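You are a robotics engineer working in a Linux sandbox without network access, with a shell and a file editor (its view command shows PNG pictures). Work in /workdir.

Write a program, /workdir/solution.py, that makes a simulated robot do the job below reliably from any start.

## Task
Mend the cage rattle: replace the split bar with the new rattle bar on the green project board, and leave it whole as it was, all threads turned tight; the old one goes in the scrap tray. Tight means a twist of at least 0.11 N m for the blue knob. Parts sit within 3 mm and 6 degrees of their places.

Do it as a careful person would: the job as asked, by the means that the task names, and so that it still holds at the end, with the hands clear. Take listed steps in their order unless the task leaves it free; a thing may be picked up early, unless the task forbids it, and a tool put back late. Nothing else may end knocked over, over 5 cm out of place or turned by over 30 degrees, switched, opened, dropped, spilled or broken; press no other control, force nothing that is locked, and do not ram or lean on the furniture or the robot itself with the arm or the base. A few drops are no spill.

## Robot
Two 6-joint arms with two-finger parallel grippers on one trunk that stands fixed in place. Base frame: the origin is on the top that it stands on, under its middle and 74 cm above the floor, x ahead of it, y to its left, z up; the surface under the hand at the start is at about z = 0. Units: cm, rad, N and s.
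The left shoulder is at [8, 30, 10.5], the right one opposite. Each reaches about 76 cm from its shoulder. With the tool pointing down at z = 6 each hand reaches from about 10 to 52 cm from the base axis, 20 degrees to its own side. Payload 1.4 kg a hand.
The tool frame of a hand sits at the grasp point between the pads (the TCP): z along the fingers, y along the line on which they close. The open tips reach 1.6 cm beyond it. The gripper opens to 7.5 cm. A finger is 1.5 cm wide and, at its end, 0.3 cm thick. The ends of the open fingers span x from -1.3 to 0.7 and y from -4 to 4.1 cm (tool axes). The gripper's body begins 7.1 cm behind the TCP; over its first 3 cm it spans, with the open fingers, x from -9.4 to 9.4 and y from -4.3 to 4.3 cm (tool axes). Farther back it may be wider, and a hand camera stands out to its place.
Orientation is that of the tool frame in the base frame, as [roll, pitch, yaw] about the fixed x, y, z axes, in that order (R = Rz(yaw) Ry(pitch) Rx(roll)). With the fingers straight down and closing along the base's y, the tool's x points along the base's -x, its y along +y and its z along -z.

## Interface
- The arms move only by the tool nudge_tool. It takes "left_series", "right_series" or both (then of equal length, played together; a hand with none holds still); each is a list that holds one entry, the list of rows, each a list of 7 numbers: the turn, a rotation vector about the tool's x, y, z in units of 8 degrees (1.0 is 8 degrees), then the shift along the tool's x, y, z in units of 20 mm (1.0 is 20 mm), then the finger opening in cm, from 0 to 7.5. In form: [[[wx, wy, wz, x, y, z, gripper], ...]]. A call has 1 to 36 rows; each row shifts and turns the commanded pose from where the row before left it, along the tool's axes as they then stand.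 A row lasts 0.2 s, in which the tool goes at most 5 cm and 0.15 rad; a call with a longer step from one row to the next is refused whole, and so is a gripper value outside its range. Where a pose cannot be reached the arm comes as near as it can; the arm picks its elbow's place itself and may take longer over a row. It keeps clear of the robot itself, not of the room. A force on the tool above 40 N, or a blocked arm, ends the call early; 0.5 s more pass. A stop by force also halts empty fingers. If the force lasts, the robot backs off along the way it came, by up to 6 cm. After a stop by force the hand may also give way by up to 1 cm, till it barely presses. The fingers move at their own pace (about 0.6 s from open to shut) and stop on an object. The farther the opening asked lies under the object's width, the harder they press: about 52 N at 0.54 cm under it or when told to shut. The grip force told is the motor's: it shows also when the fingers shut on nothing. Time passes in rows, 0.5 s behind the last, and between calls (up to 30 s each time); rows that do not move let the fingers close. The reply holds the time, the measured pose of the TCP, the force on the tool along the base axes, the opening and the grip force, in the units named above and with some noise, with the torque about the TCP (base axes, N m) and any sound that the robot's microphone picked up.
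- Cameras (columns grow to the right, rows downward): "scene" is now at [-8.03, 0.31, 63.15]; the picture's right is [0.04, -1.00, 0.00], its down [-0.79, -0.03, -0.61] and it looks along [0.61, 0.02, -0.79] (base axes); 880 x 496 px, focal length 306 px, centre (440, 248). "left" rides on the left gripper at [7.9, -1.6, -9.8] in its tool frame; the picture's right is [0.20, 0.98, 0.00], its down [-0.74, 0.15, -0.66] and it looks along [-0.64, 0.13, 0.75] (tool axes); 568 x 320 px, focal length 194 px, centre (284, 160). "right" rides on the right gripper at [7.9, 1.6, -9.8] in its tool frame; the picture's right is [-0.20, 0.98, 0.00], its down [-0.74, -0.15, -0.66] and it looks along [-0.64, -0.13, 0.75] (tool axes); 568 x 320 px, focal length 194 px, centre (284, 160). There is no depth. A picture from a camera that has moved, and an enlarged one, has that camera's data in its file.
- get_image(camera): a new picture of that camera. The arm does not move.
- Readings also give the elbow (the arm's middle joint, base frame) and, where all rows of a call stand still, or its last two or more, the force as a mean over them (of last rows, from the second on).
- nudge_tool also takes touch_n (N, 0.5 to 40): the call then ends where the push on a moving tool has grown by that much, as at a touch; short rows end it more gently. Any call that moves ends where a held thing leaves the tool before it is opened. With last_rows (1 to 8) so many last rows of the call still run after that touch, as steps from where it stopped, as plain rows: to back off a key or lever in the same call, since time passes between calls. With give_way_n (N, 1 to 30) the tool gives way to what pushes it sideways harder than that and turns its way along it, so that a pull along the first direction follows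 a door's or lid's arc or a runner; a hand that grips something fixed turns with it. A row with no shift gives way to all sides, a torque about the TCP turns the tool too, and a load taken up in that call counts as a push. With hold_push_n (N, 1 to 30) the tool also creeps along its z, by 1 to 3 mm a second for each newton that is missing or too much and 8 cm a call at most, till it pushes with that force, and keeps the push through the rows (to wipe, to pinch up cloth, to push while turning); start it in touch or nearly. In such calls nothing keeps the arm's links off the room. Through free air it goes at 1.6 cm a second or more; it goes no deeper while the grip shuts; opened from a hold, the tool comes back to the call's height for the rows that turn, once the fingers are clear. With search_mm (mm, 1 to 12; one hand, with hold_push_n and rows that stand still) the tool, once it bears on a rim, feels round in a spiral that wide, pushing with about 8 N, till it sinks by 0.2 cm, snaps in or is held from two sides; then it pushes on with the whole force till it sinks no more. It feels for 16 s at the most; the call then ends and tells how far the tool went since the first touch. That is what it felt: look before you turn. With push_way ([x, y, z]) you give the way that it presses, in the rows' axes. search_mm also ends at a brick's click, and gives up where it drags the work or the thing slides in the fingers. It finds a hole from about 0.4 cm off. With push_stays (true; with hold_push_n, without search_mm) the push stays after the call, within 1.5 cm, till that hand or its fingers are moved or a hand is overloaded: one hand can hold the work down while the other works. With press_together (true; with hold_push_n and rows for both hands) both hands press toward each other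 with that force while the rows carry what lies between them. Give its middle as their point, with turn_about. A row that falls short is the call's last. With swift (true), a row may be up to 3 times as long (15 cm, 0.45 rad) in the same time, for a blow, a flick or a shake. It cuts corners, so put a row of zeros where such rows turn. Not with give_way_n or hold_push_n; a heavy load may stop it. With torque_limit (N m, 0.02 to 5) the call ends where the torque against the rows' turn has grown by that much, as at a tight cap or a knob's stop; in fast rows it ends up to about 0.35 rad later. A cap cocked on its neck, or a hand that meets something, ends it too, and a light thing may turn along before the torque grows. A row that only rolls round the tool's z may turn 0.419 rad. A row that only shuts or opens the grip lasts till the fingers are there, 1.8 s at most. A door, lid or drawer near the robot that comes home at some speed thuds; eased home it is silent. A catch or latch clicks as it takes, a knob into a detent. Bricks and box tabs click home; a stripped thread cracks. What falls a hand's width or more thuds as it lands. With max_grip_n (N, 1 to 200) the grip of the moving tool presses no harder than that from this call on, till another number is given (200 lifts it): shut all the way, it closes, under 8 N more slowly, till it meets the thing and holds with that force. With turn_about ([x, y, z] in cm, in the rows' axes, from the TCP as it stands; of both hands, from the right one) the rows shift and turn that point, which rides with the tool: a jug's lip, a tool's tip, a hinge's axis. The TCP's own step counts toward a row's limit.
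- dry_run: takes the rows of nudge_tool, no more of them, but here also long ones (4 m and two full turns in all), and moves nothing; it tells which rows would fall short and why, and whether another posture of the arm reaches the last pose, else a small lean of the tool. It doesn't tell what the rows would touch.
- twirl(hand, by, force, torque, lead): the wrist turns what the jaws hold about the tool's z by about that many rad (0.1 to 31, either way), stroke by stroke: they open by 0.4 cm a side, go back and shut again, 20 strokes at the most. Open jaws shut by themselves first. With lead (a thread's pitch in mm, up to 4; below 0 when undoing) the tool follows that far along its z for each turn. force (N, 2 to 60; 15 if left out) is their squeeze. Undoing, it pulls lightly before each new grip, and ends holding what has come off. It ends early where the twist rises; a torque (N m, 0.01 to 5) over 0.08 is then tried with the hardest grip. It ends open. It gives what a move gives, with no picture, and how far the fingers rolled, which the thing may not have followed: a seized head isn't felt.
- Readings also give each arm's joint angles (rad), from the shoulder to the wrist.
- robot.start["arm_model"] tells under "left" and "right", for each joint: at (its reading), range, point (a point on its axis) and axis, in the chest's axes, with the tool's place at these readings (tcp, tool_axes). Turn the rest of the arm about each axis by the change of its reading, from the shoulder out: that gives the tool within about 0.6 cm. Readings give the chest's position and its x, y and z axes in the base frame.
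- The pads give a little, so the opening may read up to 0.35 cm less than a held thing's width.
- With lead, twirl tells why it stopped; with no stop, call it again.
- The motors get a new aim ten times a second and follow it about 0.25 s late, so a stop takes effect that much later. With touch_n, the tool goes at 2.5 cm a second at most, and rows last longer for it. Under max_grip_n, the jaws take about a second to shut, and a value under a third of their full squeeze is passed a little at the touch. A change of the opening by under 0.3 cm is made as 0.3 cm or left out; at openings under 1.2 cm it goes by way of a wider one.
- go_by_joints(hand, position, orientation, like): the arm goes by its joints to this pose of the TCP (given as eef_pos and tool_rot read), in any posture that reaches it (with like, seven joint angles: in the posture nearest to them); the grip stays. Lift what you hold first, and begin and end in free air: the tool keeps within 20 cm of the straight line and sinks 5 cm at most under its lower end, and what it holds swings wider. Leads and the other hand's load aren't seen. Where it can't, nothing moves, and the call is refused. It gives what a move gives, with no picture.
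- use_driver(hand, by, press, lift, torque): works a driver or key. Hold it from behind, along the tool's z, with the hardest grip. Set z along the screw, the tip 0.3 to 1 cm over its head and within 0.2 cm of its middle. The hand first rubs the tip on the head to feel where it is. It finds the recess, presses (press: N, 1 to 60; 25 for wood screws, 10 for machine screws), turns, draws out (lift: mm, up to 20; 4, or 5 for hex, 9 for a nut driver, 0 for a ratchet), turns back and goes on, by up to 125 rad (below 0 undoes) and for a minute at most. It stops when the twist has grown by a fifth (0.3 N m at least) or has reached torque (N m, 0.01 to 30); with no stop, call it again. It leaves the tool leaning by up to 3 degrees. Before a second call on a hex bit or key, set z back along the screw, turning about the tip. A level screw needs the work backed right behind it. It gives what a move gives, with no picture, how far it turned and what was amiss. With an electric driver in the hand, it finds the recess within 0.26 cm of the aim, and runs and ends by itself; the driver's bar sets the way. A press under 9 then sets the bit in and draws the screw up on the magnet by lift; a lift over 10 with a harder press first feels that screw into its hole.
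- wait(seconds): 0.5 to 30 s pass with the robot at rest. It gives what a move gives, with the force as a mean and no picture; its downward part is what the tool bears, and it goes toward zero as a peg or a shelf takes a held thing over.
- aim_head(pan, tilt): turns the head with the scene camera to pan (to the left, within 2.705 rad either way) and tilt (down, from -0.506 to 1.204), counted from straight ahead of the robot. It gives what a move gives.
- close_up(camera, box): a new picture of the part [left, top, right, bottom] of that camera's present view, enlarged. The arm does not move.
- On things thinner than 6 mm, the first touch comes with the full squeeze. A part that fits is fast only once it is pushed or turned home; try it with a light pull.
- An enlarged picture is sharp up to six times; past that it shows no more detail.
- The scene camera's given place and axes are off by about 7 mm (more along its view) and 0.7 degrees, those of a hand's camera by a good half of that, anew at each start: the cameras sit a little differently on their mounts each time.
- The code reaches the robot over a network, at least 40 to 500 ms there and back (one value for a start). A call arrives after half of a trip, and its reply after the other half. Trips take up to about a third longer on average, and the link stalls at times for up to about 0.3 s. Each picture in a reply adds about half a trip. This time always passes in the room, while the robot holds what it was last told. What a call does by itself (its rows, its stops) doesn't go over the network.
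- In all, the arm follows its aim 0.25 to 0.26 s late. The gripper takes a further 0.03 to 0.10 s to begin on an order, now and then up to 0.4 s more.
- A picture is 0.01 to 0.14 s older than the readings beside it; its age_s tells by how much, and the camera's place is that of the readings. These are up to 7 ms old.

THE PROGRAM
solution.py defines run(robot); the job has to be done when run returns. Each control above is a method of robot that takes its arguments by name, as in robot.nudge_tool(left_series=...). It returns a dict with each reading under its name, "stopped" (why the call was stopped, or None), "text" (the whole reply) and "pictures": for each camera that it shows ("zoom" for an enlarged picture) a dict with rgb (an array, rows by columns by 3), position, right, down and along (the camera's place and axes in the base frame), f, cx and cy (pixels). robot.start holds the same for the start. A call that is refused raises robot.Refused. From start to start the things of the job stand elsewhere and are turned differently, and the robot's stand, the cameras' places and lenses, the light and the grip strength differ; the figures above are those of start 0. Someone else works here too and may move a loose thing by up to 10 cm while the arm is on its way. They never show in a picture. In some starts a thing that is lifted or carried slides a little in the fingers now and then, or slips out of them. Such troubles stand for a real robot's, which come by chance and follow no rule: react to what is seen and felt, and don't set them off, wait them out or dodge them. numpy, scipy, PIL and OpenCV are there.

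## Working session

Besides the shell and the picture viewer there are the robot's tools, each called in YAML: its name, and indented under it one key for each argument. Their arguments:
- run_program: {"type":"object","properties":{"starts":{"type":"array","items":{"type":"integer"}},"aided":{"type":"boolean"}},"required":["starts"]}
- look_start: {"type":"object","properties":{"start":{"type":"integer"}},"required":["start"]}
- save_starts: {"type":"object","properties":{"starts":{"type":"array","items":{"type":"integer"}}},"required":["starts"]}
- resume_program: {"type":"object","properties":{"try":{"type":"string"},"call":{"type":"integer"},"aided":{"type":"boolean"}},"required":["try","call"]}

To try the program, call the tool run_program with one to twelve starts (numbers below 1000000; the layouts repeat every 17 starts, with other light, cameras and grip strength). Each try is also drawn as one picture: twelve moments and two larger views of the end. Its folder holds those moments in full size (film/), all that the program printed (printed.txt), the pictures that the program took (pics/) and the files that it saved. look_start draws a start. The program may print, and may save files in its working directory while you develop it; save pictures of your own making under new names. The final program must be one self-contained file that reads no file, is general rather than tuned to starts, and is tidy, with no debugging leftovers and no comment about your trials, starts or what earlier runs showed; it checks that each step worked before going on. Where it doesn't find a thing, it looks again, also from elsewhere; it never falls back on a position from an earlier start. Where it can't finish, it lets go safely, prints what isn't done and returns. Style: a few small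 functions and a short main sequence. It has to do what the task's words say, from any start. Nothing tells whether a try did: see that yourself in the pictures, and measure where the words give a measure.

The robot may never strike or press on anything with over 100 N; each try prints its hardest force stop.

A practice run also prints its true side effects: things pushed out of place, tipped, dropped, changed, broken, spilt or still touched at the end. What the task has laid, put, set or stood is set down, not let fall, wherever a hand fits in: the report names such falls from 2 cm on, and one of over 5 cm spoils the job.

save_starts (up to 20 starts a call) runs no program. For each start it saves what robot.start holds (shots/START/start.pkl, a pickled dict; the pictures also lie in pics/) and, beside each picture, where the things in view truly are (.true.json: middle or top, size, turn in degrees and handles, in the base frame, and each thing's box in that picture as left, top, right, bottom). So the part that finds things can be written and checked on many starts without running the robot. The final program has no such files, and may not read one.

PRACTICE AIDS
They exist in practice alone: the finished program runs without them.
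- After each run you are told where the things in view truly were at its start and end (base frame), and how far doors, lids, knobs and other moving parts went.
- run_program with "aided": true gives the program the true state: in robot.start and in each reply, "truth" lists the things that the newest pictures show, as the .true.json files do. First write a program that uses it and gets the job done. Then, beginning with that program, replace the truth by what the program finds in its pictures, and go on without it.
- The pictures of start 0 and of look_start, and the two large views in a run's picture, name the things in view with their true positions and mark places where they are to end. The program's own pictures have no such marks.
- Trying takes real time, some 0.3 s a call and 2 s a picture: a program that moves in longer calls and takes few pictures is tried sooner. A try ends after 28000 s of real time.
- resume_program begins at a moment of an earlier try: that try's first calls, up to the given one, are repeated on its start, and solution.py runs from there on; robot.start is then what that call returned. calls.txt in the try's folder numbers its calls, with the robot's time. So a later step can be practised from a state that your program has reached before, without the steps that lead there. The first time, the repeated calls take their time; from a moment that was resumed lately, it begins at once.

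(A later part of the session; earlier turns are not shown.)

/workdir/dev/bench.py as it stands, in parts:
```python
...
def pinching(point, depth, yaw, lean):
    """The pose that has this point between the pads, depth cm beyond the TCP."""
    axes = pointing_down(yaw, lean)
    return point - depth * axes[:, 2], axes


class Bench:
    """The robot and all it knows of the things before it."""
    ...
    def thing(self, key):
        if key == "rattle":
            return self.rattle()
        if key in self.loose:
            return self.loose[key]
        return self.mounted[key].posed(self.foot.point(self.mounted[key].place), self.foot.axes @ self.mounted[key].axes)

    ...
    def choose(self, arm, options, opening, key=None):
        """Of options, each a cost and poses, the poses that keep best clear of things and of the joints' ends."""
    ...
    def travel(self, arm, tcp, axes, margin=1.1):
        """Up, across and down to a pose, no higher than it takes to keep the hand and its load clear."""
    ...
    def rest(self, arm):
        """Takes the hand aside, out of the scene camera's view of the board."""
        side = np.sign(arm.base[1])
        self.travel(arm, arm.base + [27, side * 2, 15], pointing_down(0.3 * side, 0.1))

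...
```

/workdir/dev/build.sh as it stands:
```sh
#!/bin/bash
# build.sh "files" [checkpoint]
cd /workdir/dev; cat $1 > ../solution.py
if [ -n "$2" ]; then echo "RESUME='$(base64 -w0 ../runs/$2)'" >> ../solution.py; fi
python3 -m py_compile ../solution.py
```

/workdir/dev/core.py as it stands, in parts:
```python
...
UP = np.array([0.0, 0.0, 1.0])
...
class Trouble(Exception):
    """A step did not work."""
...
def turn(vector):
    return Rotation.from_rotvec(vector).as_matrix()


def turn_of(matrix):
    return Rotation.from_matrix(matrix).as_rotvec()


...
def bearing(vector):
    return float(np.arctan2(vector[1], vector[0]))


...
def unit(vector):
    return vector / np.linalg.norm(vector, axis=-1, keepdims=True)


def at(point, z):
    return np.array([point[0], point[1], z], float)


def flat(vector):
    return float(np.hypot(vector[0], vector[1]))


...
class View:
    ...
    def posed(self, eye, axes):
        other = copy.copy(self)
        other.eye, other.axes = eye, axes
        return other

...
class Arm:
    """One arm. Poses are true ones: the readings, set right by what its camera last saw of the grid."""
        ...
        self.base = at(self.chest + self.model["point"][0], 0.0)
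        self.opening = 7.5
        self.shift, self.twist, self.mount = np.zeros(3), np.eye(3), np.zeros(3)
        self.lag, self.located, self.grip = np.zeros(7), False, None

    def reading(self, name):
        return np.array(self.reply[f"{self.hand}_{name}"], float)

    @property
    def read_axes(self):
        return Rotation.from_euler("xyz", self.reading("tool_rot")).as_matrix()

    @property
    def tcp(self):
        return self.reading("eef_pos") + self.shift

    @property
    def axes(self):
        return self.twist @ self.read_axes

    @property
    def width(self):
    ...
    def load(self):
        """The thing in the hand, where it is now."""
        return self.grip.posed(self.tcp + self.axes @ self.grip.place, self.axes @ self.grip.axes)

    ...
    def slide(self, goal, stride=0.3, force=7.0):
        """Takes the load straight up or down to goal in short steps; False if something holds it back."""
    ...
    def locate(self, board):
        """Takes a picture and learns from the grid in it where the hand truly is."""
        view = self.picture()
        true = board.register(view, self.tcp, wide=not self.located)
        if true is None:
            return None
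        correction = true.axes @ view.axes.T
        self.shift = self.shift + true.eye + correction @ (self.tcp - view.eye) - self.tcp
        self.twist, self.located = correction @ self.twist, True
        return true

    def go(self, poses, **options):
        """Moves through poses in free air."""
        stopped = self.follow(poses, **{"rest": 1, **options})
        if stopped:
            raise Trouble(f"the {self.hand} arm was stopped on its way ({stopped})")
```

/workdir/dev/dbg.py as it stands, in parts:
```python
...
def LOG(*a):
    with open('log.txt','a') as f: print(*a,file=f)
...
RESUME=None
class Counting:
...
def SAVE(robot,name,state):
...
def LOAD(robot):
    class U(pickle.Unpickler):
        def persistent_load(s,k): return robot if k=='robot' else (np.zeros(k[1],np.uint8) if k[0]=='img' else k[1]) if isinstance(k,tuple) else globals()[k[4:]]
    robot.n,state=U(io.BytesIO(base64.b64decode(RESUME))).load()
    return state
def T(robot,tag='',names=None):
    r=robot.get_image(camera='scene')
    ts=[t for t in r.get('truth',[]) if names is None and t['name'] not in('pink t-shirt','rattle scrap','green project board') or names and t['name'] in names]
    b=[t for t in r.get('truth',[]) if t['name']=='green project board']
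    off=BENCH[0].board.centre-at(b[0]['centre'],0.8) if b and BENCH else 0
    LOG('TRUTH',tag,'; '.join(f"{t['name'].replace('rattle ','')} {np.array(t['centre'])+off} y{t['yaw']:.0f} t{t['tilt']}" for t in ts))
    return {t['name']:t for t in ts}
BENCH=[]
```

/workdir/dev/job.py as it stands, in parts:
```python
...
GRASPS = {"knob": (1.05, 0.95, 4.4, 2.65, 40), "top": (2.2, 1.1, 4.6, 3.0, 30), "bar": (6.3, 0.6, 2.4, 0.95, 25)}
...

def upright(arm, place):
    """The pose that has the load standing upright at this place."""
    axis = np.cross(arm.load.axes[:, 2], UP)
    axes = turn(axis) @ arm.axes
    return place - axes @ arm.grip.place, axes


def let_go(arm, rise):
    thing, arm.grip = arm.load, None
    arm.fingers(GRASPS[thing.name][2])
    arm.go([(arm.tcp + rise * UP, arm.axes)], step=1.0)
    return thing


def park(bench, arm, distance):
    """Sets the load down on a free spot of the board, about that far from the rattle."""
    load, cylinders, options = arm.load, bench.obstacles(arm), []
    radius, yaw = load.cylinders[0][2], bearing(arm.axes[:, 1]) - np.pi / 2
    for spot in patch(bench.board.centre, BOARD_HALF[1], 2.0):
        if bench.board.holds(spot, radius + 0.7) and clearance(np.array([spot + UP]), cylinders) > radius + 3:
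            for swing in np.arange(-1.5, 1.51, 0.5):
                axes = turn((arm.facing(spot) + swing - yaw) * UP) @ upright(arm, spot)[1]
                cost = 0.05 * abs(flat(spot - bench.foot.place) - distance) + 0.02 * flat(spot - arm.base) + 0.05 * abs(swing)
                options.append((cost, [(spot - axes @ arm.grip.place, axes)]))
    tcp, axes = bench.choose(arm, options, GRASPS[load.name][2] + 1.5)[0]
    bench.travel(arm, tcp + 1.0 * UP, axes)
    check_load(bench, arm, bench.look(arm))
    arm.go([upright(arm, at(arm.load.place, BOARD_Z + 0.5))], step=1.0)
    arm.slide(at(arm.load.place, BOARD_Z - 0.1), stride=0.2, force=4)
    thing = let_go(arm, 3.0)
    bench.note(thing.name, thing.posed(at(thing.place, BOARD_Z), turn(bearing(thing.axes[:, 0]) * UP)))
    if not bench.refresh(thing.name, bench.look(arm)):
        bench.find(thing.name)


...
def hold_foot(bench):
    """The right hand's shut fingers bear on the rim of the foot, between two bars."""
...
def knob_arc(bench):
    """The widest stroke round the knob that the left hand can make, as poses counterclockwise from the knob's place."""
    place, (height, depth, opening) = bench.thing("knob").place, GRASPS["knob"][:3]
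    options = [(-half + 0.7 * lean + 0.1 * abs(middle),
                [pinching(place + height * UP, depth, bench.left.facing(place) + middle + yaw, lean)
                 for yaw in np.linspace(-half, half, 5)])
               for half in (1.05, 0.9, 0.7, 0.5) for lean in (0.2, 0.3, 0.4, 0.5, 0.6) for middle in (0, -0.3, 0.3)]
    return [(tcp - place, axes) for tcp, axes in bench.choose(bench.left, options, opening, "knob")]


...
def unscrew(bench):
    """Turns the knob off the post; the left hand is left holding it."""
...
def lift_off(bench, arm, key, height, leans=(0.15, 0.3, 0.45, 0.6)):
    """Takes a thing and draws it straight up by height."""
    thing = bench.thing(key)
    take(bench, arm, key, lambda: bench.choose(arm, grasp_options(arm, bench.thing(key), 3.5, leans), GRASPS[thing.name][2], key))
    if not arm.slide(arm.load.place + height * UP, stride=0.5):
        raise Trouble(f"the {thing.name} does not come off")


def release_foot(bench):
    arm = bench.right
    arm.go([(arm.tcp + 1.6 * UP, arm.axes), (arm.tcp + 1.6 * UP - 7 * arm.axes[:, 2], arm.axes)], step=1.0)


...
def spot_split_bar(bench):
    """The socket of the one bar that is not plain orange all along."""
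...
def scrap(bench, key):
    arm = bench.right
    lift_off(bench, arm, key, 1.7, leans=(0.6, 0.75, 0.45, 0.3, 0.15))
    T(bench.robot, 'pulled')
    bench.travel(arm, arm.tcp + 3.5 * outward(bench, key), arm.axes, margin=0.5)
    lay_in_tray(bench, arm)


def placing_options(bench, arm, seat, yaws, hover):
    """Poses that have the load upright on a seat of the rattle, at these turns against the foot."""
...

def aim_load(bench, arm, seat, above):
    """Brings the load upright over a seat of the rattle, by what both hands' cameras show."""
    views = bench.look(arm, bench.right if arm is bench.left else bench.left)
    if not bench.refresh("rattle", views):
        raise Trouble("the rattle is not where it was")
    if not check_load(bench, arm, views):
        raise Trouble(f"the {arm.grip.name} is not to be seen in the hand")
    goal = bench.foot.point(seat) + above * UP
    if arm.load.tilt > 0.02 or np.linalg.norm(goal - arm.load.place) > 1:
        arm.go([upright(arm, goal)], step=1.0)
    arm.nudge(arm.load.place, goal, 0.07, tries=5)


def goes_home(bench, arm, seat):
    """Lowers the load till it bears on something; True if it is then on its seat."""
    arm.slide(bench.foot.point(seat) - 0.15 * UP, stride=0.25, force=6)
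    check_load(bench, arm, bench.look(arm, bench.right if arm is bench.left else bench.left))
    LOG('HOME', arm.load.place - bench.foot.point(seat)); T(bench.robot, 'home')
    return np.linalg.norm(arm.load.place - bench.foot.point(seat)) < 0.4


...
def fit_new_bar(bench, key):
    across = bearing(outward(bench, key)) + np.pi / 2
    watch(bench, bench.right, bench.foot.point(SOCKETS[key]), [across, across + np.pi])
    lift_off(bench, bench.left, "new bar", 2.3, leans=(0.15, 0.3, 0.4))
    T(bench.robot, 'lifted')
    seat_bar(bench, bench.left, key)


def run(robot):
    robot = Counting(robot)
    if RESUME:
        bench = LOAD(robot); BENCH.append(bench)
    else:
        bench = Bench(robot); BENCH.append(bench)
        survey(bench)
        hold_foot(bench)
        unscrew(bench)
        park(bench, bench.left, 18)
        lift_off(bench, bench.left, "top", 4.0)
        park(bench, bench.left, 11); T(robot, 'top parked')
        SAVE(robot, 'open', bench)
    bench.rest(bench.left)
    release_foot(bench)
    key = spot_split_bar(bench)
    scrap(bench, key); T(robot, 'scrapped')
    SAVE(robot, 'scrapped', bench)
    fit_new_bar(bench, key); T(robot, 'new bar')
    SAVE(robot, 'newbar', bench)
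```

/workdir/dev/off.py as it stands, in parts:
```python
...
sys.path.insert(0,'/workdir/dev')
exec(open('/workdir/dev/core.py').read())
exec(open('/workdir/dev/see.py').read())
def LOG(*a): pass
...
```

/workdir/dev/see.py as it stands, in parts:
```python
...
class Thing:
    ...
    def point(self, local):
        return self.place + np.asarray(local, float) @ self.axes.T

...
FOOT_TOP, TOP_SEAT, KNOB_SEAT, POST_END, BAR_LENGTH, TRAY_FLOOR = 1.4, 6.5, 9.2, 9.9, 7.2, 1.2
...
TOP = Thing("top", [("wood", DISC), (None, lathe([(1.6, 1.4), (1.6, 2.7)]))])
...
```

```bash
cd /workdir; python3 - <<'EOF'
import re
s=open('dev/core.py').read()
s=s.replace("self.twist, self.located = correction @ self.twist, True","self.twist, self.located = turn(turn_of(correction @ self.twist)), True")
open('dev/core.py','w').write(s)
EOF
grep -h -B1 -A1 "meet the other" runs/*/log.txt runs/*/printed.txt 2>/dev/null | cut -c1-400 | head -30; grep -E "^r t" runs/029_start3/log.txt | tail -n 2 | cut -c1-200; grep -E "^choose (right None|left knob)" runs/029_start[24]/log.txt | cut -c1-420; python3 - <<'EOF'
import pickle
s=pickle.load(open('/workdir/shots/3/start.pkl','rb'))
import numpy as np
print({k:np.round(v,2).tolist() for k,v in s['arm_model']['left'].items()})
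EOF
```

```text
      lag [-10.63  -8.3    0.     4.52  15.59 -18.15 -11.84] miss [0.37 0.07 0.01]
r t 46.9 p [ 19.54 -11.95  12.29] yaw 8 z [0.12 0.11] F [-1.5 -2.3 -1.8] M [ 0.06  0.   -0.07] w 0.0 0.1   ['right hand out of reach, approached as far as the arm can: row 10 (row 10: the arm would meet the other arm; short by 0.1 cm and 0.052 rad)', 'stops so far: 2, the hardest at 43 N']
      lag [  67.26   75.82    0.    -54.88   68.52   55.23 -114.56] miss [0.54 0.05 0.29]
  register [ 0.05  0.32 -0.16] [ 0.16  0.26 -1.4 ] 2188 0.82
r t 48.1 p [ 19.58 -11.76  12.12] yaw 7 z [0.12 0.1 ] F [ 1.2 -0.9  1.9] M [ 0.01  0.05 -0.03] w 0.0 0.1   ['right hand out of reach, approached as far as the arm can: row 2 (row 2: the arm would meet the other arm; short by 2.1 cm and 0.052 rad)', 'stops so far: 2, the hardest at 43 N']
      lag [  63.58  128.37    0.    237.32 -298.48   50.41 -138.12] miss [0.58 0.24 8.52]
r t 49.1 p [ 19.69 -11.84  12.1 ] yaw 6 z [0.12 0.1 ] F [-1.3 -0.8  0.5] M [-0.04  0.07 -0.01] w 0.0 0.0   ['right hand out of reach, approached as far as the arm can: row 2 (row 2: the arm would meet the other arm; short by 2.1 cm and 0.052 rad)', 'stops so far: 2, the hardest at 43 N']
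      lag [  71.55  127.98    0.    236.58 -297.63   53.36 -137.31] miss [0.69 0.16 8.5 ]
r t 50.1 p [ 19.7  -11.84  12.09] yaw 6 z [0.12 0.1 ] F [-1.6 -0.6  0.6] M [ 0.    0.04 -0.07] w 0.0 0.1   ['right hand out of reach, approached as far as the arm can: row 2 (row 2: the arm would meet the other arm; short by 2.1 cm and 0.052 rad)', 'stops so far: 2, the hardest at 43 N']
      lag [  71.86  127.71    0.    236.4  -297.18   53.4  -137.01] miss [0.7  0.16 8.49]
r t 51.1 p [ 19.76 -11.81  12.04] yaw 6 z [0.12 0.1 ] F [-0.4  0.4  1.6] M [-0.01  0.03 -0.06] w 0.0 0.0   ['right hand out of reach, approached as far as the arm can: row 2 (row 2: the arm would meet the other arm; short by 2.1 cm and 0.052 rad)', 'stops so far: 2, the hardest at 43 N']
      lag [  72.33  125.98    0.    235.9  -294.16   52.85 -136.46] miss [0.76 0.19 8.44]
r t 51.9 p [ 19.84 -11.76  11.94] yaw 6 z [0.12 0.11] F [-0.8  1.3  2. ] M [ 0.03  0.03 -0.07] w 0.0 0.0   ['right hand out of reach, approached as far as the arm can: row 1 (row 1: the arm would meet the other arm; short by 0.8 cm and 0.0 rad)', 'stops so far: 2, the hardest at 43 N']
   dq [  4.76   7.61   0.    38.56 -44.16  12.95 -11.84] tau [ 0.26 -0.41  0.   -0.6  -0.09 -0.32  0.14]
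r t 52.7 p [ 19.83 -11.75  11.94] yaw 6 z [0.12 0.11] F [0.4 0.1 0.9] M [ 0.04 -0.01 -0.04] w 0.0 0.0   ['right hand out of reach, approached as far as the arm can: row 1 (row 1: the arm would meet the other arm; short by 0.9 cm and 0.0 rad)', 'stops so far: 2, the hardest at 43 N']
   dq [  4.17  10.72   0.    75.76 -84.48  12.87 -12.42] tau [-0.1  -0.22  0.   -0.35 -0.12  0.    0.05]
r t 53.5 p [ 19.83 -11.75  11.93] yaw 6 z [0.12 0.11] F [-0.4  0.1  0.9] M [ 0.01 -0.01 -0.07] w 0.0 0.0   ['right hand out of reach, approached as far as the arm can: row 1 (row 1: the arm would meet the other arm; short by 0.7 cm and 0.0 rad)', 'stops so far: 2, the hardest at 43 N']
   dq [   4.17   13.86    0.    100.69 -112.55   12.87  -12.42] tau [ 0.02 -0.2   0.   -0.19  0.04 -0.07  0.08]
r t 54.3 p [ 19.83 -11.76  11.93] yaw 6 z [0.12 0.11] F [0.  0.9 0.7] M [ 0.01  0.01 -0.04] w 0.0 0.0   ['right hand out of reach, approached as far as the arm can: row 1 (row 1: the arm would meet the other arm; short by 0.5 cm and 0.0 rad)', 'stops so far: 2, the hardest at 43 N']
   dq [ -10.31   27.71    0.     89.06 -115.26   10.75  -26.76] tau [ 0.09 -0.14  0.   -0.34 -0.16 -0.13  0.08]
--
   dq [ -9.23  34.15   0.    75.   -97.24  19.    -5.46] tau [ 0.04  0.24  0.    0.54  0.16  0.04 -0.08]
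r t 73.0 p [ 18.87 -12.04  13.7 ] yaw 10 z [0.1  0.08] F [0.6 0.4 0.7] M [-0.01  0.05 -0.08] w 0.0 0.0   ['right hand out of reach, approached as far as the arm can: row 3 (row 3: the arm would meet the other arm; short by 1.4 cm and 0.105 rad)', 'stops so far: 2, the hardest at 43 N']
      lag [  34.77   54.33    0.     26.58  -45.42   39.09 -101.08] miss [-0.13 -0.04  1.7 ]
--
l t 41.5 p [28.02  2.26 12.02] yaw 9 z [0.19 0.03] F [-3.4  3.1 -2.8] M [-0.04  0.01 -0.03] w 4.44 0.1   
l t 44.7 p [27.89  2.14 11.88] yaw -54 z [ 0.12 -0.17] F [ 1.9 -2.2  1.9] M [0.07 0.   0.05] w 4.44 0.0   ['left hand out of reach, approached as far as the arm can: row 12 (row 12: the arm would meet the other arm; short by 0.0 cm and 0.087 rad)']
      lag [0. 0. 0. 0. 0. 0. 0.] miss [-0.34 -0.26 -0.1 ]
r t 23.9 p [26.42 -1.94  2.69] yaw -19 z [0.18 0.61] F [ 0.1  3.6 17.2] M [0.21 0.03 0.06] w 0.0 40.5   
r t 25.2 p [26.37 -1.95  2.59] yaw -19 z [0.18 0.61] F [ 2.5  2.2 19.3] M [0.13 0.09 0.05] w 0.0 40.3   
runs/029_start2/log.txt:choose right None (0.56, 0.98, np.float64(-0.72)) [(array([34.7 , -5.01,  8.26]), -18, np.float64(0.72)), (array([35.3 , -3.13,  6.01]), -18, np.float64(0.72)), (array([35.79, -1.62,  4.2 ]), -18, np.float64(0.72))]
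runs/029_start2/log.txt:choose left knob (0.6, 0.16, -0.91) [(array([37.03,  2.43, 11.98]), -102, np.float64(0.2)), (array([36.93,  2.42, 11.98]), -72, np.float64(0.2)), (array([36.85,  2.37, 11.98]), -42, np.float64(0.2)), (array([36.81,  2.28, 11.98]), -12, np.float64(0.2)), (array([36.81,  2.18, 11.98]), 18, np.float64(0.2))]
runs/029_start4/log.txt:choose right None (0.56, 0.72, np.float64(-0.72)) [(array([ 30.44, -10.91,   8.26]), -19, np.float64(0.72)), (array([31.07, -9.03,  6.01]), -19, np.float64(0.72)), (array([31.58, -7.54,  4.2 ]), -19, np.float64(0.72))]
runs/029_start4/log.txt:choose left knob (0.6, 0.19, -0.84) [(array([32.95, -3.42, 11.96]), -112, np.float64(0.3)), (array([32.81, -3.41, 11.96]), -82, np.float64(0.3)), (array([32.67, -3.46, 11.96]), -51, np.float64(0.3)), (array([32.59, -3.58, 11.96]), -21, np.float64(0.3)), (array([32.57, -3.73, 11.96]), 9, np.float64(0.3))]
runs/029_start4/log.txt:choose right None (8.36, 0.26, np.float64(0.39)) [(array([ 34.29, -18.71,  13.  ]), -264, np.float64(0.7))]
runs/029_start4/log.txt:choose right None (8.36, 0.23, np.float64(0.39)) [(array([ 35.91, -18.7 ,  13.  ]), -268, np.float64(0.7))]Traceback (most recent call last):
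  File "<stdin>", line 4, in <module>
    return _wrapfunc(a, 'round', decimals=decimals, out=out)
    return _wrapit(obj, method, *args, **kwds)
    result = getattr(arr, method)(*args, **kwds)
numpy._core._exceptions._UFuncOutputCastingError: Cannot cast ufunc 'multiply' output from dtype('float64') to dtype('bool') with casting rule 'same_kind'
```

```bash
cd /workdir; ls runs/029_start3 runs/029_start3/film; cat runs/029_start3/calls.txt | tail -n 15
```

```text
runs/029_start3:
calls.txt
film
film.png
log.txt
pics
printed.txt
solution.py

runs/029_start3/film:
00_0s.png
01_6s.png
02_6s.png
03_6s.png
04_13s.png
05_18s.png
06_18s.png
07_24s.png
08_31s.png
09_41s.png
10_41s.png
11_45s.png
23 18.4 s nudge_tool
24 20.1 s nudge_tool
25 22.1 s nudge_tool
26 23.9 s nudge_tool
27 25.2 s nudge_tool
28 31.4 s nudge_tool
29 31.4 s get_image
30 33.5 s nudge_tool
31 33.6 s get_image
32 33.8 s get_image
33 34.0 s get_image
34 35.6 s nudge_tool
35 40.6 s nudge_tool
36 41.5 s nudge_tool
37 44.7 s nudge_tool
```

View /workdir/runs/029_start3/film/11_45s.png

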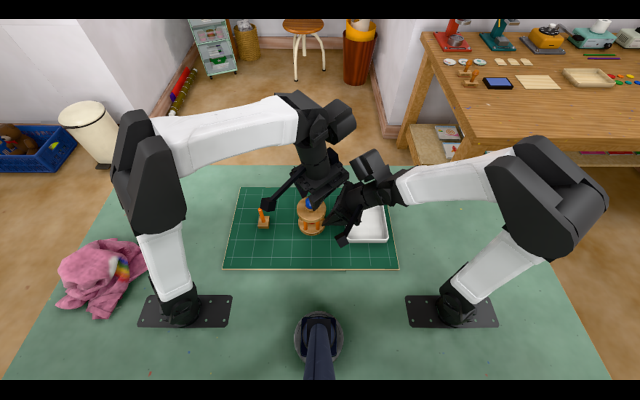

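```bash
cd /workdir; python3 - <<'EOF'
import pickle
s=pickle.load(open('/workdir/shots/3/start.pkl','rb'))
print(s['arm_model']['left'])
EOF
```

```text
{'at': [0.00489, 0.42918, 0.0, 1.31842, 1.38492, 1.56155, 0.01169], 'range': [[-2.58309, 3.01942], [-1.53589, 2.05949], [0.0, 0.0], [0.03491, 3.05433], [-1.53589, 1.53589], [0.03491, 3.10669], [-2.05949, 2.05949]], 'point': [[6.0, 30.0, -4.09], [8.0, 29.99, 0.0], [8.0, 29.99, 0.0], [18.99, 29.93, 24.01], [44.16, 29.81, 25.6], [48.18, 29.79, 18.24], [44.26, 29.78, 14.68]], 'axis': [[0.0, 0.0, -1.0], [0.0049, 1.0, 0.0], [0.0, 0.0, 0.0], [0.0049, 1.0, 0.0], [0.0049, 1.0, 0.0], [1.0, -0.0049, 0.009], [-0.0089, 0.0092, 0.9999]], 'slides': [False, False, False, False, False, False, False], 'tcp': [39.98, 29.63, 1.54], 'tool_axes': [[-0.9999, -0.0068, -0.0089], [-0.0067, 0.9999, -0.0093], [0.0089, -0.0092, -0.9999]]}
```

```bash
cd /workdir; cat > dev/t19.py <<'EOF'

def rows_for(p,a,poses,opening):
    rows=[]
    for q,b in poses:
        rows.append([*(turn_of(a.T@b)/np.radians(8)),*(a.T@(q-p)/2),opening]); p,a=q,b
    return [[[float(x) for x in r] for r in rows]]
def run(robot):
    L,R=Arm(robot,'left'),Arm(robot,'right')
    pinch=L.tcp+0.95*L.axes[:,2]
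    tip=R.tcp+1.6*R.axes[:,2]
    LOG(L.tcp,R.tcp)
    for more in (0,0.1,0.2):
      hinge=np.cross(unit(at(R.axes[:,2],0)),UP)
      Ra=turn(more*hinge)@R.axes
      for lean in (0.2,0.3,0.4):
        for dz in (0,-0.7,-1.4):
          for op in (4.4,):
            poses=[pinching(pinch+dz*UP,0.95,np.radians(y),lean) for y in range(9,-125,-8)]
            r=robot.dry_run(left_series=rows_for(L.tcp,L.axes,poses,op),right_series=rows_for(R.tcp,R.axes,[(tip-1.6*Ra[:,2],Ra)]*len(poses),0.0))
            LOG(more,lean,dz,op,r['text'][:260].replace('\n',' | '))
EOF
dev/build.sh "core.py see.py bench.py dbg.py t19.py"
```

```text
(no output)
```

resume_program:
  try: "029_start3"
  call: 36

```text
start 3: the program ran to its end; ended at 43 s after 27 calls; force stops 0; side effects: rattle foot is still touched; picture: runs/030_start3/film.png
truly, at the start (base frame, cm): rattle bar middle [26.3, 3.6, 4.8], turned 90.0 degrees; rattle bar middle [26.3, 0.4, 4.8], turned 90.0 degrees; rattle bar middle [28.5, 15.0, 4.4], turned 90.0 degrees; rattle top middle [28.5, 2.0, 8.7], turned 90.0 degrees; blue knob middle [28.5, 2.0, 11.1], turned 90.0 degrees; rattle scrap top [28.5, -12.5, 1.2], turned 90.0 degrees; scrap tray middle [28.5, -12.5, 1.9], turned 90.0 degrees; rattle foot middle [28.5, 2.0, 5.7], turned 90.0 degrees; green project board middle [28.5, 2.0, 1.2], turned 90.0 degrees; pink t-shirt middle [13.9, 50.7, 3.2], its own corners (two of the hem, then the upper outer ends) [[24.1, 53.4, 0.2], [15.2, 54.9, 0.1], [6.6, 57.9, 0.3], [17.7, 41.4, 0.1]], the middle of its top edge [4.3, 47.3, 0.9], 23% lying open
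truly, at the end (base frame, cm): red rattle ring middle [28.5, 1.9, 2.9], turned 91.0 degrees; yellow rattle ring middle [28.5, 1.9, 4.4], turned 91.0 degrees; rattle bar middle [29.3, 4.5, 4.7], turned 90.0 degrees; rattle bar middle [26.3, 3.5, 4.7], turned 90.0 degrees; rattle bar middle [26.3, 0.3, 4.7], turned 91.0 degrees; rattle bar middle [29.3, -0.6, 4.7], turned 90.0 degrees; rattle bar middle [28.5, 15.0, 4.3], turned 90.0 degrees; rattle top middle [28.4, 1.9, 8.6], turned 91.0 degrees; blue knob middle [28.5, 1.9, 11.1], turned -149.0 degrees; split bar middle [31.2, 2.0, 4.7], turned 90.0 degrees; rattle scrap top [28.5, -12.5, 1.1], turned 90.0 degrees; rattle foot middle [28.5, 1.9, 5.6], turned 91.0 degrees; green project board middle [28.5, 2.0, 1.2], turned 90.0 degrees; scrap tray middle [28.5, -12.5, 1.8], turned 90.0 degrees
```

```bash
cd /workdir; cut -c1-300 runs/030_start3/log.txt
```

```text
[28.43  2.56 12.27] [25.89 -1.    4.28]
0 0.2 0 4.4 every row is in reach
0 0.2 -0.7 4.4 every row is in reach
0 0.2 -1.4 4.4 every row is in reach
0 0.3 0 4.4 every row is in reach
0 0.3 -0.7 4.4 every row is in reach
0 0.3 -1.4 4.4 every row is in reach
0 0.4 0 4.4 every row is in reach
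0 0.4 -0.7 4.4 every row is in reach
0 0.4 -1.4 4.4 every row is in reach
0.1 0.2 0 4.4 every row is in reach
0.1 0.2 -0.7 4.4 every row is in reach
0.1 0.2 -1.4 4.4 every row is in reach
0.1 0.3 0 4.4 every row is in reach
0.1 0.3 -0.7 4.4 every row is in reach
0.1 0.3 -1.4 4.4 every row is in reach
0.1 0.4 0 4.4 every row is in reach
0.1 0.4 -0.7 4.4 every row is in reach
0.1 0.4 -1.4 4.4 every row is in reach
0.2 0.2 0 4.4 every row is in reach
0.2 0.2 -0.7 4.4 every row is in reach
0.2 0.2 -1.4 4.4 every row is in reach
0.2 0.3 0 4.4 every row is in reach
0.2 0.3 -0.7 4.4 every row is in reach
0.2 0.3 -1.4 4.4 every row is in reach
0.2 0.4 0 4.4 every row is in reach
0.2 0.4 -0.7 4.4 every row is in reach
0.2 0.4 -1.4 4.4 every row is in reach
```

```bash
cd /workdir; cat > dev/t19.py <<'EOF'

def rows_for(p,a,poses,opening):
    rows=[]
    for q,b in poses:
        rows.append([*(turn_of(a.T@b)/np.radians(8)),*(a.T@(q-p)/2),opening]); p,a=q,b
    return [[[float(x) for x in r] for r in rows]]
def run(robot):
    L,R=Arm(robot,'left'),Arm(robot,'right')
    pinch=L.tcp+0.95*L.axes[:,2]
    tip=R.tcp+1.6*R.axes[:,2]
    LOG(L.tcp,R.tcp,R.axes,R.reading('joint angles'),L.reading('joint angles'))
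    for lean in (0.1,0.2,0.3,0.4):
        for dz in (0.7,0,-0.7,-1.4,-3):
          for op in (4.4,):
            poses=[pinching(pinch+dz*UP,0.95,np.radians(y),lean) for y in range(9,-125,-8)]
            r=robot.dry_run(left_series=rows_for(L.tcp,L.axes,poses,op))
            LOG(lean,dz,op,r['text'][:360].replace('\n',' | '))
EOF
dev/build.sh "core.py see.py bench.py dbg.py t19.py"
```

```text
(no output)
```

resume_program:
  try: "029_start3"
  call: 36

```text
start 3: the program ran to its end; ended at 43 s after 20 calls; force stops 0; side effects: rattle foot is still touched; picture: runs/031_start3/film.png
truly, at the start (base frame, cm): rattle bar middle [26.3, 3.6, 4.8], turned 90.0 degrees; rattle bar middle [26.3, 0.4, 4.8], turned 90.0 degrees; rattle bar middle [28.5, 15.0, 4.4], turned 90.0 degrees; rattle top middle [28.5, 2.0, 8.7], turned 90.0 degrees; blue knob middle [28.5, 2.0, 11.1], turned 90.0 degrees; rattle scrap top [28.5, -12.5, 1.2], turned 90.0 degrees; scrap tray middle [28.5, -12.5, 1.9], turned 90.0 degrees; rattle foot middle [28.5, 2.0, 5.7], turned 90.0 degrees; green project board middle [28.5, 2.0, 1.2], turned 90.0 degrees; pink t-shirt middle [13.9, 50.7, 3.2], its own corners (two of the hem, then the upper outer ends) [[24.1, 53.4, 0.2], [15.2, 54.9, 0.1], [6.6, 57.9, 0.3], [17.7, 41.4, 0.1]], the middle of its top edge [4.3, 47.3, 0.9], 23% lying open
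truly, at the end (base frame, cm): red rattle ring middle [28.5, 1.9, 2.9], turned 91.0 degrees; yellow rattle ring middle [28.5, 1.9, 4.4], turned 91.0 degrees; rattle bar middle [29.3, 4.5, 4.7], turned 90.0 degrees; rattle bar middle [26.3, 3.5, 4.7], turned 90.0 degrees; rattle bar middle [26.3, 0.3, 4.7], turned 91.0 degrees; rattle bar middle [29.3, -0.6, 4.7], turned 90.0 degrees; rattle bar middle [28.5, 15.0, 4.3], turned 90.0 degrees; rattle top middle [28.4, 1.9, 8.6], turned 91.0 degrees; blue knob middle [28.5, 1.9, 11.1], turned -149.0 degrees; split bar middle [31.2, 2.0, 4.7], turned 90.0 degrees; rattle scrap top [28.5, -12.5, 1.1], turned 90.0 degrees; rattle foot middle [28.5, 1.9, 5.6], turned 91.0 degrees; green project board middle [28.5, 2.0, 1.2], turned 90.0 degrees; scrap tray middle [28.5, -12.5, 1.8], turned 90.0 degrees
```

```bash
cd /workdir; cut -c1-400 runs/031_start3/log.txt
```

```text
[28.43  2.56 12.27] [25.89 -1.    4.28] [[-0.94  0.25  0.23]
 [ 0.34  0.68  0.65]
 [ 0.    0.69 -0.72]] [ 0.69 -0.03  0.    2.48  0.01  1.21  1.17] [0.85 0.31 0.   1.46 1.28 1.73 1.04]
0.1 0.7 4.4 left hand would fall short: row 9, 10, 11, 12, 13, 14, 15, 16, 17 (row 9: the arm would meet the other arm; short by 0.0 cm and 0.07 rad; another posture of the arm reaches the last pose)
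0.1 0 4.4 left hand would fall short: row 9, 10, 11, 12, 13, 14, 15, 16, 17 (row 9: the arm would meet the other arm; short by 0.0 cm and 0.105 rad; another posture of the arm reaches the last pose)
0.1 -0.7 4.4 left hand would fall short: row 9, 10, 11, 12, 13, 14, 15, 16, 17 (row 9: the arm would meet the other arm; short by 0.0 cm and 0.14 rad; another posture of the arm reaches the last pose)
0.1 -1.4 4.4 left hand would fall short: row 9, 10, 11, 12, 13, 14, 15, 16, 17 (row 9: the arm would meet the other arm; short by 0.0 cm and 0.14 rad; another posture of the arm reaches the last pose)
0.1 -3 4.4 left hand would fall short: row 9, 10, 11, 12, 13, 14, 15, 16, 17 (row 9: the arm would meet the other arm; short by 0.0 cm and 0.14 rad; another posture of the arm reaches the last pose)
0.2 0.7 4.4 every row is in reach
0.2 0 4.4 every row is in reach
0.2 -0.7 4.4 every row is in reach
0.2 -1.4 4.4 every row is in reach
0.2 -3 4.4 every row is in reach
0.3 0.7 4.4 every row is in reach
0.3 0 4.4 every row is in reach
0.3 -0.7 4.4 every row is in reach
0.3 -1.4 4.4 every row is in reach
0.3 -3 4.4 every row is in reach
0.4 0.7 4.4 every row is in reach
0.4 0 4.4 every row is in reach
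0.4 -0.7 4.4 every row is in reach
0.4 -1.4 4.4 every row is in reach
0.4 -3 4.4 every row is in reach
```

```bash
cd /workdir; python3 - <<'EOF'
s=open('dev/job.py').read()
s=s.replace("for lean in (0.2, 0.3, 0.4, 0.5, 0.6) for middle","for lean in (0.3, 0.4, 0.5, 0.6) for middle")
s=s.replace('''    place, (height, depth, opening) = bench.thing("knob").place, GRASPS["knob"][:3]''','''    place, (height, depth, opening) = bench.foot.point(KNOB_SEAT * UP), GRASPS["knob"][:3]''')
s=s.replace('''                options.append((cost, [(spot - axes @ arm.grip.place, axes)]))''','''                options.append((cost, [(spot + z * UP - axes @ arm.grip.place, axes) for z in (0, 4)]))''')
s=s.replace("0.02 * flat(spot - arm.base) + 0.05 * abs(swing)","0.04 * flat(spot - arm.base) + 0.05 * abs(swing)")
s=s.replace("park(bench, bench.left, 18)","park(bench, bench.left, 22)")
s=s.replace('''def upright(arm, place):
    """The pose that has the load standing upright at this place."""
    axis = np.cross(arm.load.axes[:, 2], UP)
    axes = turn(axis) @ arm.axes
    return place - axes @ arm.grip.place, axes
''','''def upright(arm, place, yaw=None):
    """The pose that has the load standing upright at this place, turned as it is or to this yaw."""
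    axes = turn(np.cross(arm.load.axes[:, 2], UP)) @ arm.axes if yaw is None else turn(yaw * UP) @ arm.grip.axes.T
    return place - axes @ arm.grip.place, axes
''')
s=s.replace('''def aim_load(bench, arm, seat, above):''','''def aim_load(bench, arm, seat, above, yaw=None):''')
s=s.replace('''    if arm.load.tilt > 0.02 or np.linalg.norm(goal - arm.load.place) > 1:
        arm.go([upright(arm, goal)], step=1.0)
''','''    tcp, axes = upright(arm, goal, None if yaw is None else bench.foot.yaw + yaw)
    if np.linalg.norm(turn_of(axes @ arm.axes.T)) > 0.02 or np.linalg.norm(tcp - arm.tcp) > 1:
        arm.go([(tcp, axes)], step=1.0)
''')
i=s.index('def run(robot):')
s=s[:i]+'''def seat_top(bench):
    """Lowers the top over the post and onto the bars, turned a little otherwise at each try."""
    arm, seat, clear = bench.left, TOP_SEAT * UP, POST_END - TOP_SEAT
    lift_off(bench, arm, "top", 1.0)
    tcp, axes = bench.choose(arm, placing_options(bench, arm, seat, np.arange(5) * 2 * np.pi / 5, clear + 0.8), GRASPS["top"][2])[0]
    yaw = bearing((axes @ arm.grip.axes)[:, 0]) - bench.foot.yaw
    bench.travel(arm, tcp, axes)
    T(bench.robot, 'top hover')
    for _ in range(4):
        aim_load(bench, arm, seat, clear + 0.8, yaw)
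        aim_load(bench, arm, seat, clear + 0.3, yaw)
        T(bench.robot, 'over post', ('rattle top', 'rattle foot'))
        SAVE(bench.robot, 'overpost', bench)
        if arm.slide(bench.foot.point(seat) + 1.6 * UP, force=6):
            break
        arm.slide(at(arm.load.place, bench.foot.point(seat)[2] + clear + 0.8))
    else:
        raise Trouble("the top does not go over the post")
    for change in np.radians([0, 7, -7, 14, -14, 21, -21, 28, -28, 35]):
        aim_load(bench, arm, seat, 1.5, yaw + change)
        T(bench.robot, 'over bars')
        if goes_home(bench, arm, seat):
            bench.mounted["top"] = TOP.posed(seat)
            let_go(arm, 3.5)
            return
        arm.slide(at(arm.load.place, bench.foot.point(seat)[2] + 1.6))
    raise Trouble("the top does not go down on the bars")


def run(robot):
    robot = Counting(robot)
    if RESUME:
        bench = LOAD(robot); BENCH.append(bench)
        for arm in (bench.left, bench.right): arm.twist = turn(turn_of(arm.twist))
    else:
        bench = Bench(robot); BENCH.append(bench)
    done = getattr(bench, 'done', 4 * bool(RESUME))
    for number, step in enumerate(STEPS):
        if number >= done:
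            step(bench); T(robot, step.__name__)
            bench.done = number + 1
            SAVE(robot, step.__name__, bench)


def take_knob_off(bench):
    hold_foot(bench)
    unscrew(bench)
    park(bench, bench.left, 22)


def take_top_off(bench):
    lift_off(bench, bench.left, "top", 4.0)
    park(bench, bench.left, 11)


def scrap_split_bar(bench):
    bench.rest(bench.left)
    release_foot(bench)
    scrap(bench, spot_split_bar(bench))


def new_bar(bench):
    fit_new_bar(bench, next(key for key in range(5) if key not in bench.mounted))


def put_top_back(bench):
    bench.rest(bench.left)
    hold_foot(bench)
    seat_top(bench)


STEPS = [survey, take_knob_off, take_top_off, scrap_split_bar, new_bar, put_top_back]
'''
open('dev/job.py','w').write(s)
s=open('dev/see.py').read()
s=s.replace('''    @property
    def tilt(self):''','''    @property
    def yaw(self):
        return bearing(self.axes[:, 0])

    @property
    def tilt(self):''')
open('dev/see.py','w').write(s)
EOF
dev/build.sh "core.py see.py bench.py dbg.py job.py"
```

```text
(no output)
```

run_program:
  starts: [2,3,4]
  aided: true

```text
start 2: the program ran to its end; ended at 556 s after 377 calls; force stops 0; side effects: rattle foot is still touched; picture: runs/032_start2/film.png
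truly, at the start (base frame, cm): red rattle ring middle [38.5, 2.0, 3.0], turned 90.0 degrees; rattle bar middle [39.3, 4.6, 4.8], turned 90.0 degrees; rattle bar middle [36.3, 3.6, 4.8], turned 90.0 degrees; rattle bar middle [36.3, 0.4, 4.8], turned 90.0 degrees; rattle bar middle [38.5, 15.0, 4.4], turned 90.0 degrees; rattle top middle [38.5, 2.0, 8.7], turned 90.0 degrees; blue knob middle [38.5, 2.0, 11.1], turned 90.0 degrees; rattle scrap top [38.5, -12.5, 1.2], turned 90.0 degrees; scrap tray middle [38.5, -12.5, 1.9], turned 90.0 degrees; pink t-shirt middle [23.9, 50.7, 3.2], its own corners (two of the hem, then the upper outer ends) [[34.1, 53.4, 0.2], [25.2, 54.9, 0.1], [16.6, 57.9, 0.3], [27.7, 41.4, 0.1]], the middle of its top edge [14.3, 47.3, 0.9], 23% lying open; rattle foot middle [38.5, 2.0, 5.7], turned 90.0 degrees; green project board middle [38.5, 2.0, 1.2], turned 90.0 degrees
truly, at the end (base frame, cm): red rattle ring middle [38.6, 2.4, 2.9], turned 97.0 degrees; yellow rattle ring middle [38.6, 2.4, 4.4], turned 97.0 degrees; rattle bar middle [39.2, 5.0, 4.7], turned 96.0 degrees; rattle bar middle [36.3, 3.7, 4.7], turned 96.0 degrees; rattle bar middle [36.7, 0.6, 4.7], turned 95.0 degrees; rattle bar middle [39.8, 0.0, 4.7], turned 95.0 degrees; rattle bar middle [41.3, 2.7, 4.7], turned 106.0 degrees; rattle top middle [38.6, 2.4, 8.6], turned 97.0 degrees; blue knob middle [28.5, 20.1, 1.8], turned 64.0 degrees; split bar middle [38.4, -12.7, 1.6], turned 120.0 degrees; rattle scrap top [38.6, -12.4, 1.1], turned 90.0 degrees; rattle foot middle [38.6, 2.4, 5.6], turned 96.0 degrees; green project board middle [38.6, 2.1, 1.2], turned 90.0 degrees; scrap tray middle [38.6, -12.4, 1.8], turned 90.0 degrees

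start 3: the program crashed; ended at 279 s after 158 calls; force stops 0; side effects: rattle foot is still touched; rattle knob is still touched; picture: runs/032_start3/film.png
truly, at the start (base frame, cm): rattle bar middle [26.3, 3.6, 4.8], turned 90.0 degrees; rattle bar middle [26.3, 0.4, 4.8], turned 90.0 degrees; rattle bar middle [28.5, 15.0, 4.4], turned 90.0 degrees; rattle top middle [28.5, 2.0, 8.7], turned 90.0 degrees; blue knob middle [28.5, 2.0, 11.1], turned 90.0 degrees; rattle scrap top [28.5, -12.5, 1.2], turned 90.0 degrees; scrap tray middle [28.5, -12.5, 1.9], turned 90.0 degrees; rattle foot middle [28.5, 2.0, 5.7], turned 90.0 degrees; green project board middle [28.5, 2.0, 1.2], turned 90.0 degrees; pink t-shirt middle [13.9, 50.7, 3.2], its own corners (two of the hem, then the upper outer ends) [[24.1, 53.4, 0.2], [15.2, 54.9, 0.1], [6.6, 57.9, 0.3], [17.7, 41.4, 0.1]], the middle of its top edge [4.3, 47.3, 0.9], 23% lying open
truly, at the end (base frame, cm): red rattle ring middle [28.1, 1.8, 2.9], turned 94.0 degrees; yellow rattle ring middle [28.1, 1.8, 4.4], turned 94.0 degrees; rattle bar middle [28.8, 4.4, 4.7], turned 93.0 degrees; rattle bar middle [25.9, 3.2, 4.7], turned 93.0 degrees; rattle bar middle [26.1, 0.1, 4.7], turned 93.0 degrees; rattle bar middle [29.1, -0.7, 4.7], turned 93.0 degrees; rattle bar middle [28.5, 15.0, 4.3], turned 90.0 degrees; rattle top middle [28.1, 1.7, 8.6], turned 94.0 degrees; blue knob middle [18.6, 20.0, 8.3], turned 47.0 degrees; split bar middle [30.8, 2.0, 4.7], turned 93.0 degrees; rattle scrap top [28.5, -12.5, 1.1], turned 90.0 degrees; rattle foot middle [28.1, 1.8, 5.6], turned 94.0 degrees; green project board middle [28.5, 2.0, 1.2], turned 90.0 degrees; scrap tray middle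 [28.5, -12.5, 1.8], turned 90.0 degrees; pink t-shirt middle [13.9, 50.7, 3.2], its own corners (two of the hem, then the upper outer ends) [[24.1, 53.4, 0.2], [15.2, 54.9, 0.1], [6.6, 57.9, 0.3], [17.7, 41.4, 0.1]], the middle of its top edge [4.3, 47.3, 0.9], 23% lying open
Traceback (most recent call last):
  File "solution.py", line 1270, in run
    step(bench); T(robot, step.__name__)
    ~~~~^^^^^^^
  File "solution.py", line 1278, in take_knob_off
    park(bench, bench.left, 22)
    ~~~~^^^^^^^^^^^^^^^^^^^^^^^
  File "solution.py", line 947, in park
    bench.travel(arm, tcp + 1.0 * UP, axes)
    ~~~~~~~~~~~~^^^^^^^^^^^^^^^^^^^^^^^^^^^
  File "solution.py", line 739, in travel
    arm.go([arm.eased(at(point, max(height, point[2])), facing) for point, facing in ends] + [(tcp, axes)])
    ~~~~~~^^^^^^^^^^^^^^^^^^^^^^^^^^^^^^^^^^^^^^^^^^^^^^^^^^^^^^^^^^^^^^^^^^^^^^^^^^^^^^^^^^^^^^^^^^^^^^^^^
  File "solution.py", line 465, in go
    raise Trouble(f"the {self.hand} arm was stopped on its way ({stopped})")
<run_path>.Trouble: the left arm was stopped on its way (out of reach)

start 4: the program ran to its end; ended at 482 s after 345 calls; force stops 0; side effects: rattle foot is still touched; picture: runs/032_start4/film.png
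truly, at the start (base frame, cm): rattle bar middle [31.3, -1.4, 4.8], turned 90.0 degrees; rattle bar middle [31.3, -4.6, 4.8], turned 90.0 degrees; rattle bar middle [33.5, 10.0, 4.4], turned 90.0 degrees; rattle top middle [33.5, -3.0, 8.7], turned 90.0 degrees; blue knob middle [33.5, -3.0, 11.1], turned 90.0 degrees; rattle scrap top [33.5, -17.5, 1.2], turned 90.0 degrees; scrap tray middle [33.5, -17.5, 1.9], turned 90.0 degrees; pink t-shirt middle [18.9, 45.7, 3.2], its own corners (two of the hem, then the upper outer ends) [[29.1, 48.4, 0.2], [20.2, 49.9, 0.1], [11.6, 52.9, 0.3], [22.7, 36.4, 0.1]], the middle of its top edge [9.3, 42.3, 0.9], 23% lying open; rattle foot middle [33.5, -3.0, 5.7], turned 90.0 degrees; green project board middle [33.5, -3.0, 1.2], turned 90.0 degrees
truly, at the end (base frame, cm): red rattle ring middle [33.6, -3.2, 2.9], turned 97.0 degrees; yellow rattle ring middle [33.6, -3.2, 4.4], turned 97.0 degrees; rattle bar middle [34.1, -0.6, 4.7], turned 96.0 degrees; rattle bar middle [31.2, -1.9, 4.7], turned 95.0 degrees; rattle bar middle [31.6, -5.1, 4.7], turned 95.0 degrees; rattle bar middle [34.7, -5.7, 4.7], turned 94.0 degrees; rattle bar middle [36.3, -2.9, 4.7], turned 119.0 degrees; rattle top middle [33.6, -3.3, 8.6], turned 98.0 degrees; blue knob middle [23.2, 15.2, 1.8], turned 41.0 degrees; split bar middle [33.9, -17.5, 1.6], turned 114.0 degrees; rattle scrap top [33.5, -17.5, 1.1], turned 90.0 degrees; rattle foot middle [33.6, -3.3, 5.6], turned 97.0 degrees; green project board middle [33.6, -3.0, 1.2], turned 90.0 degrees; scrap tray middle [33.5, -17.5, 1.8], turned 90.0 degrees
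```

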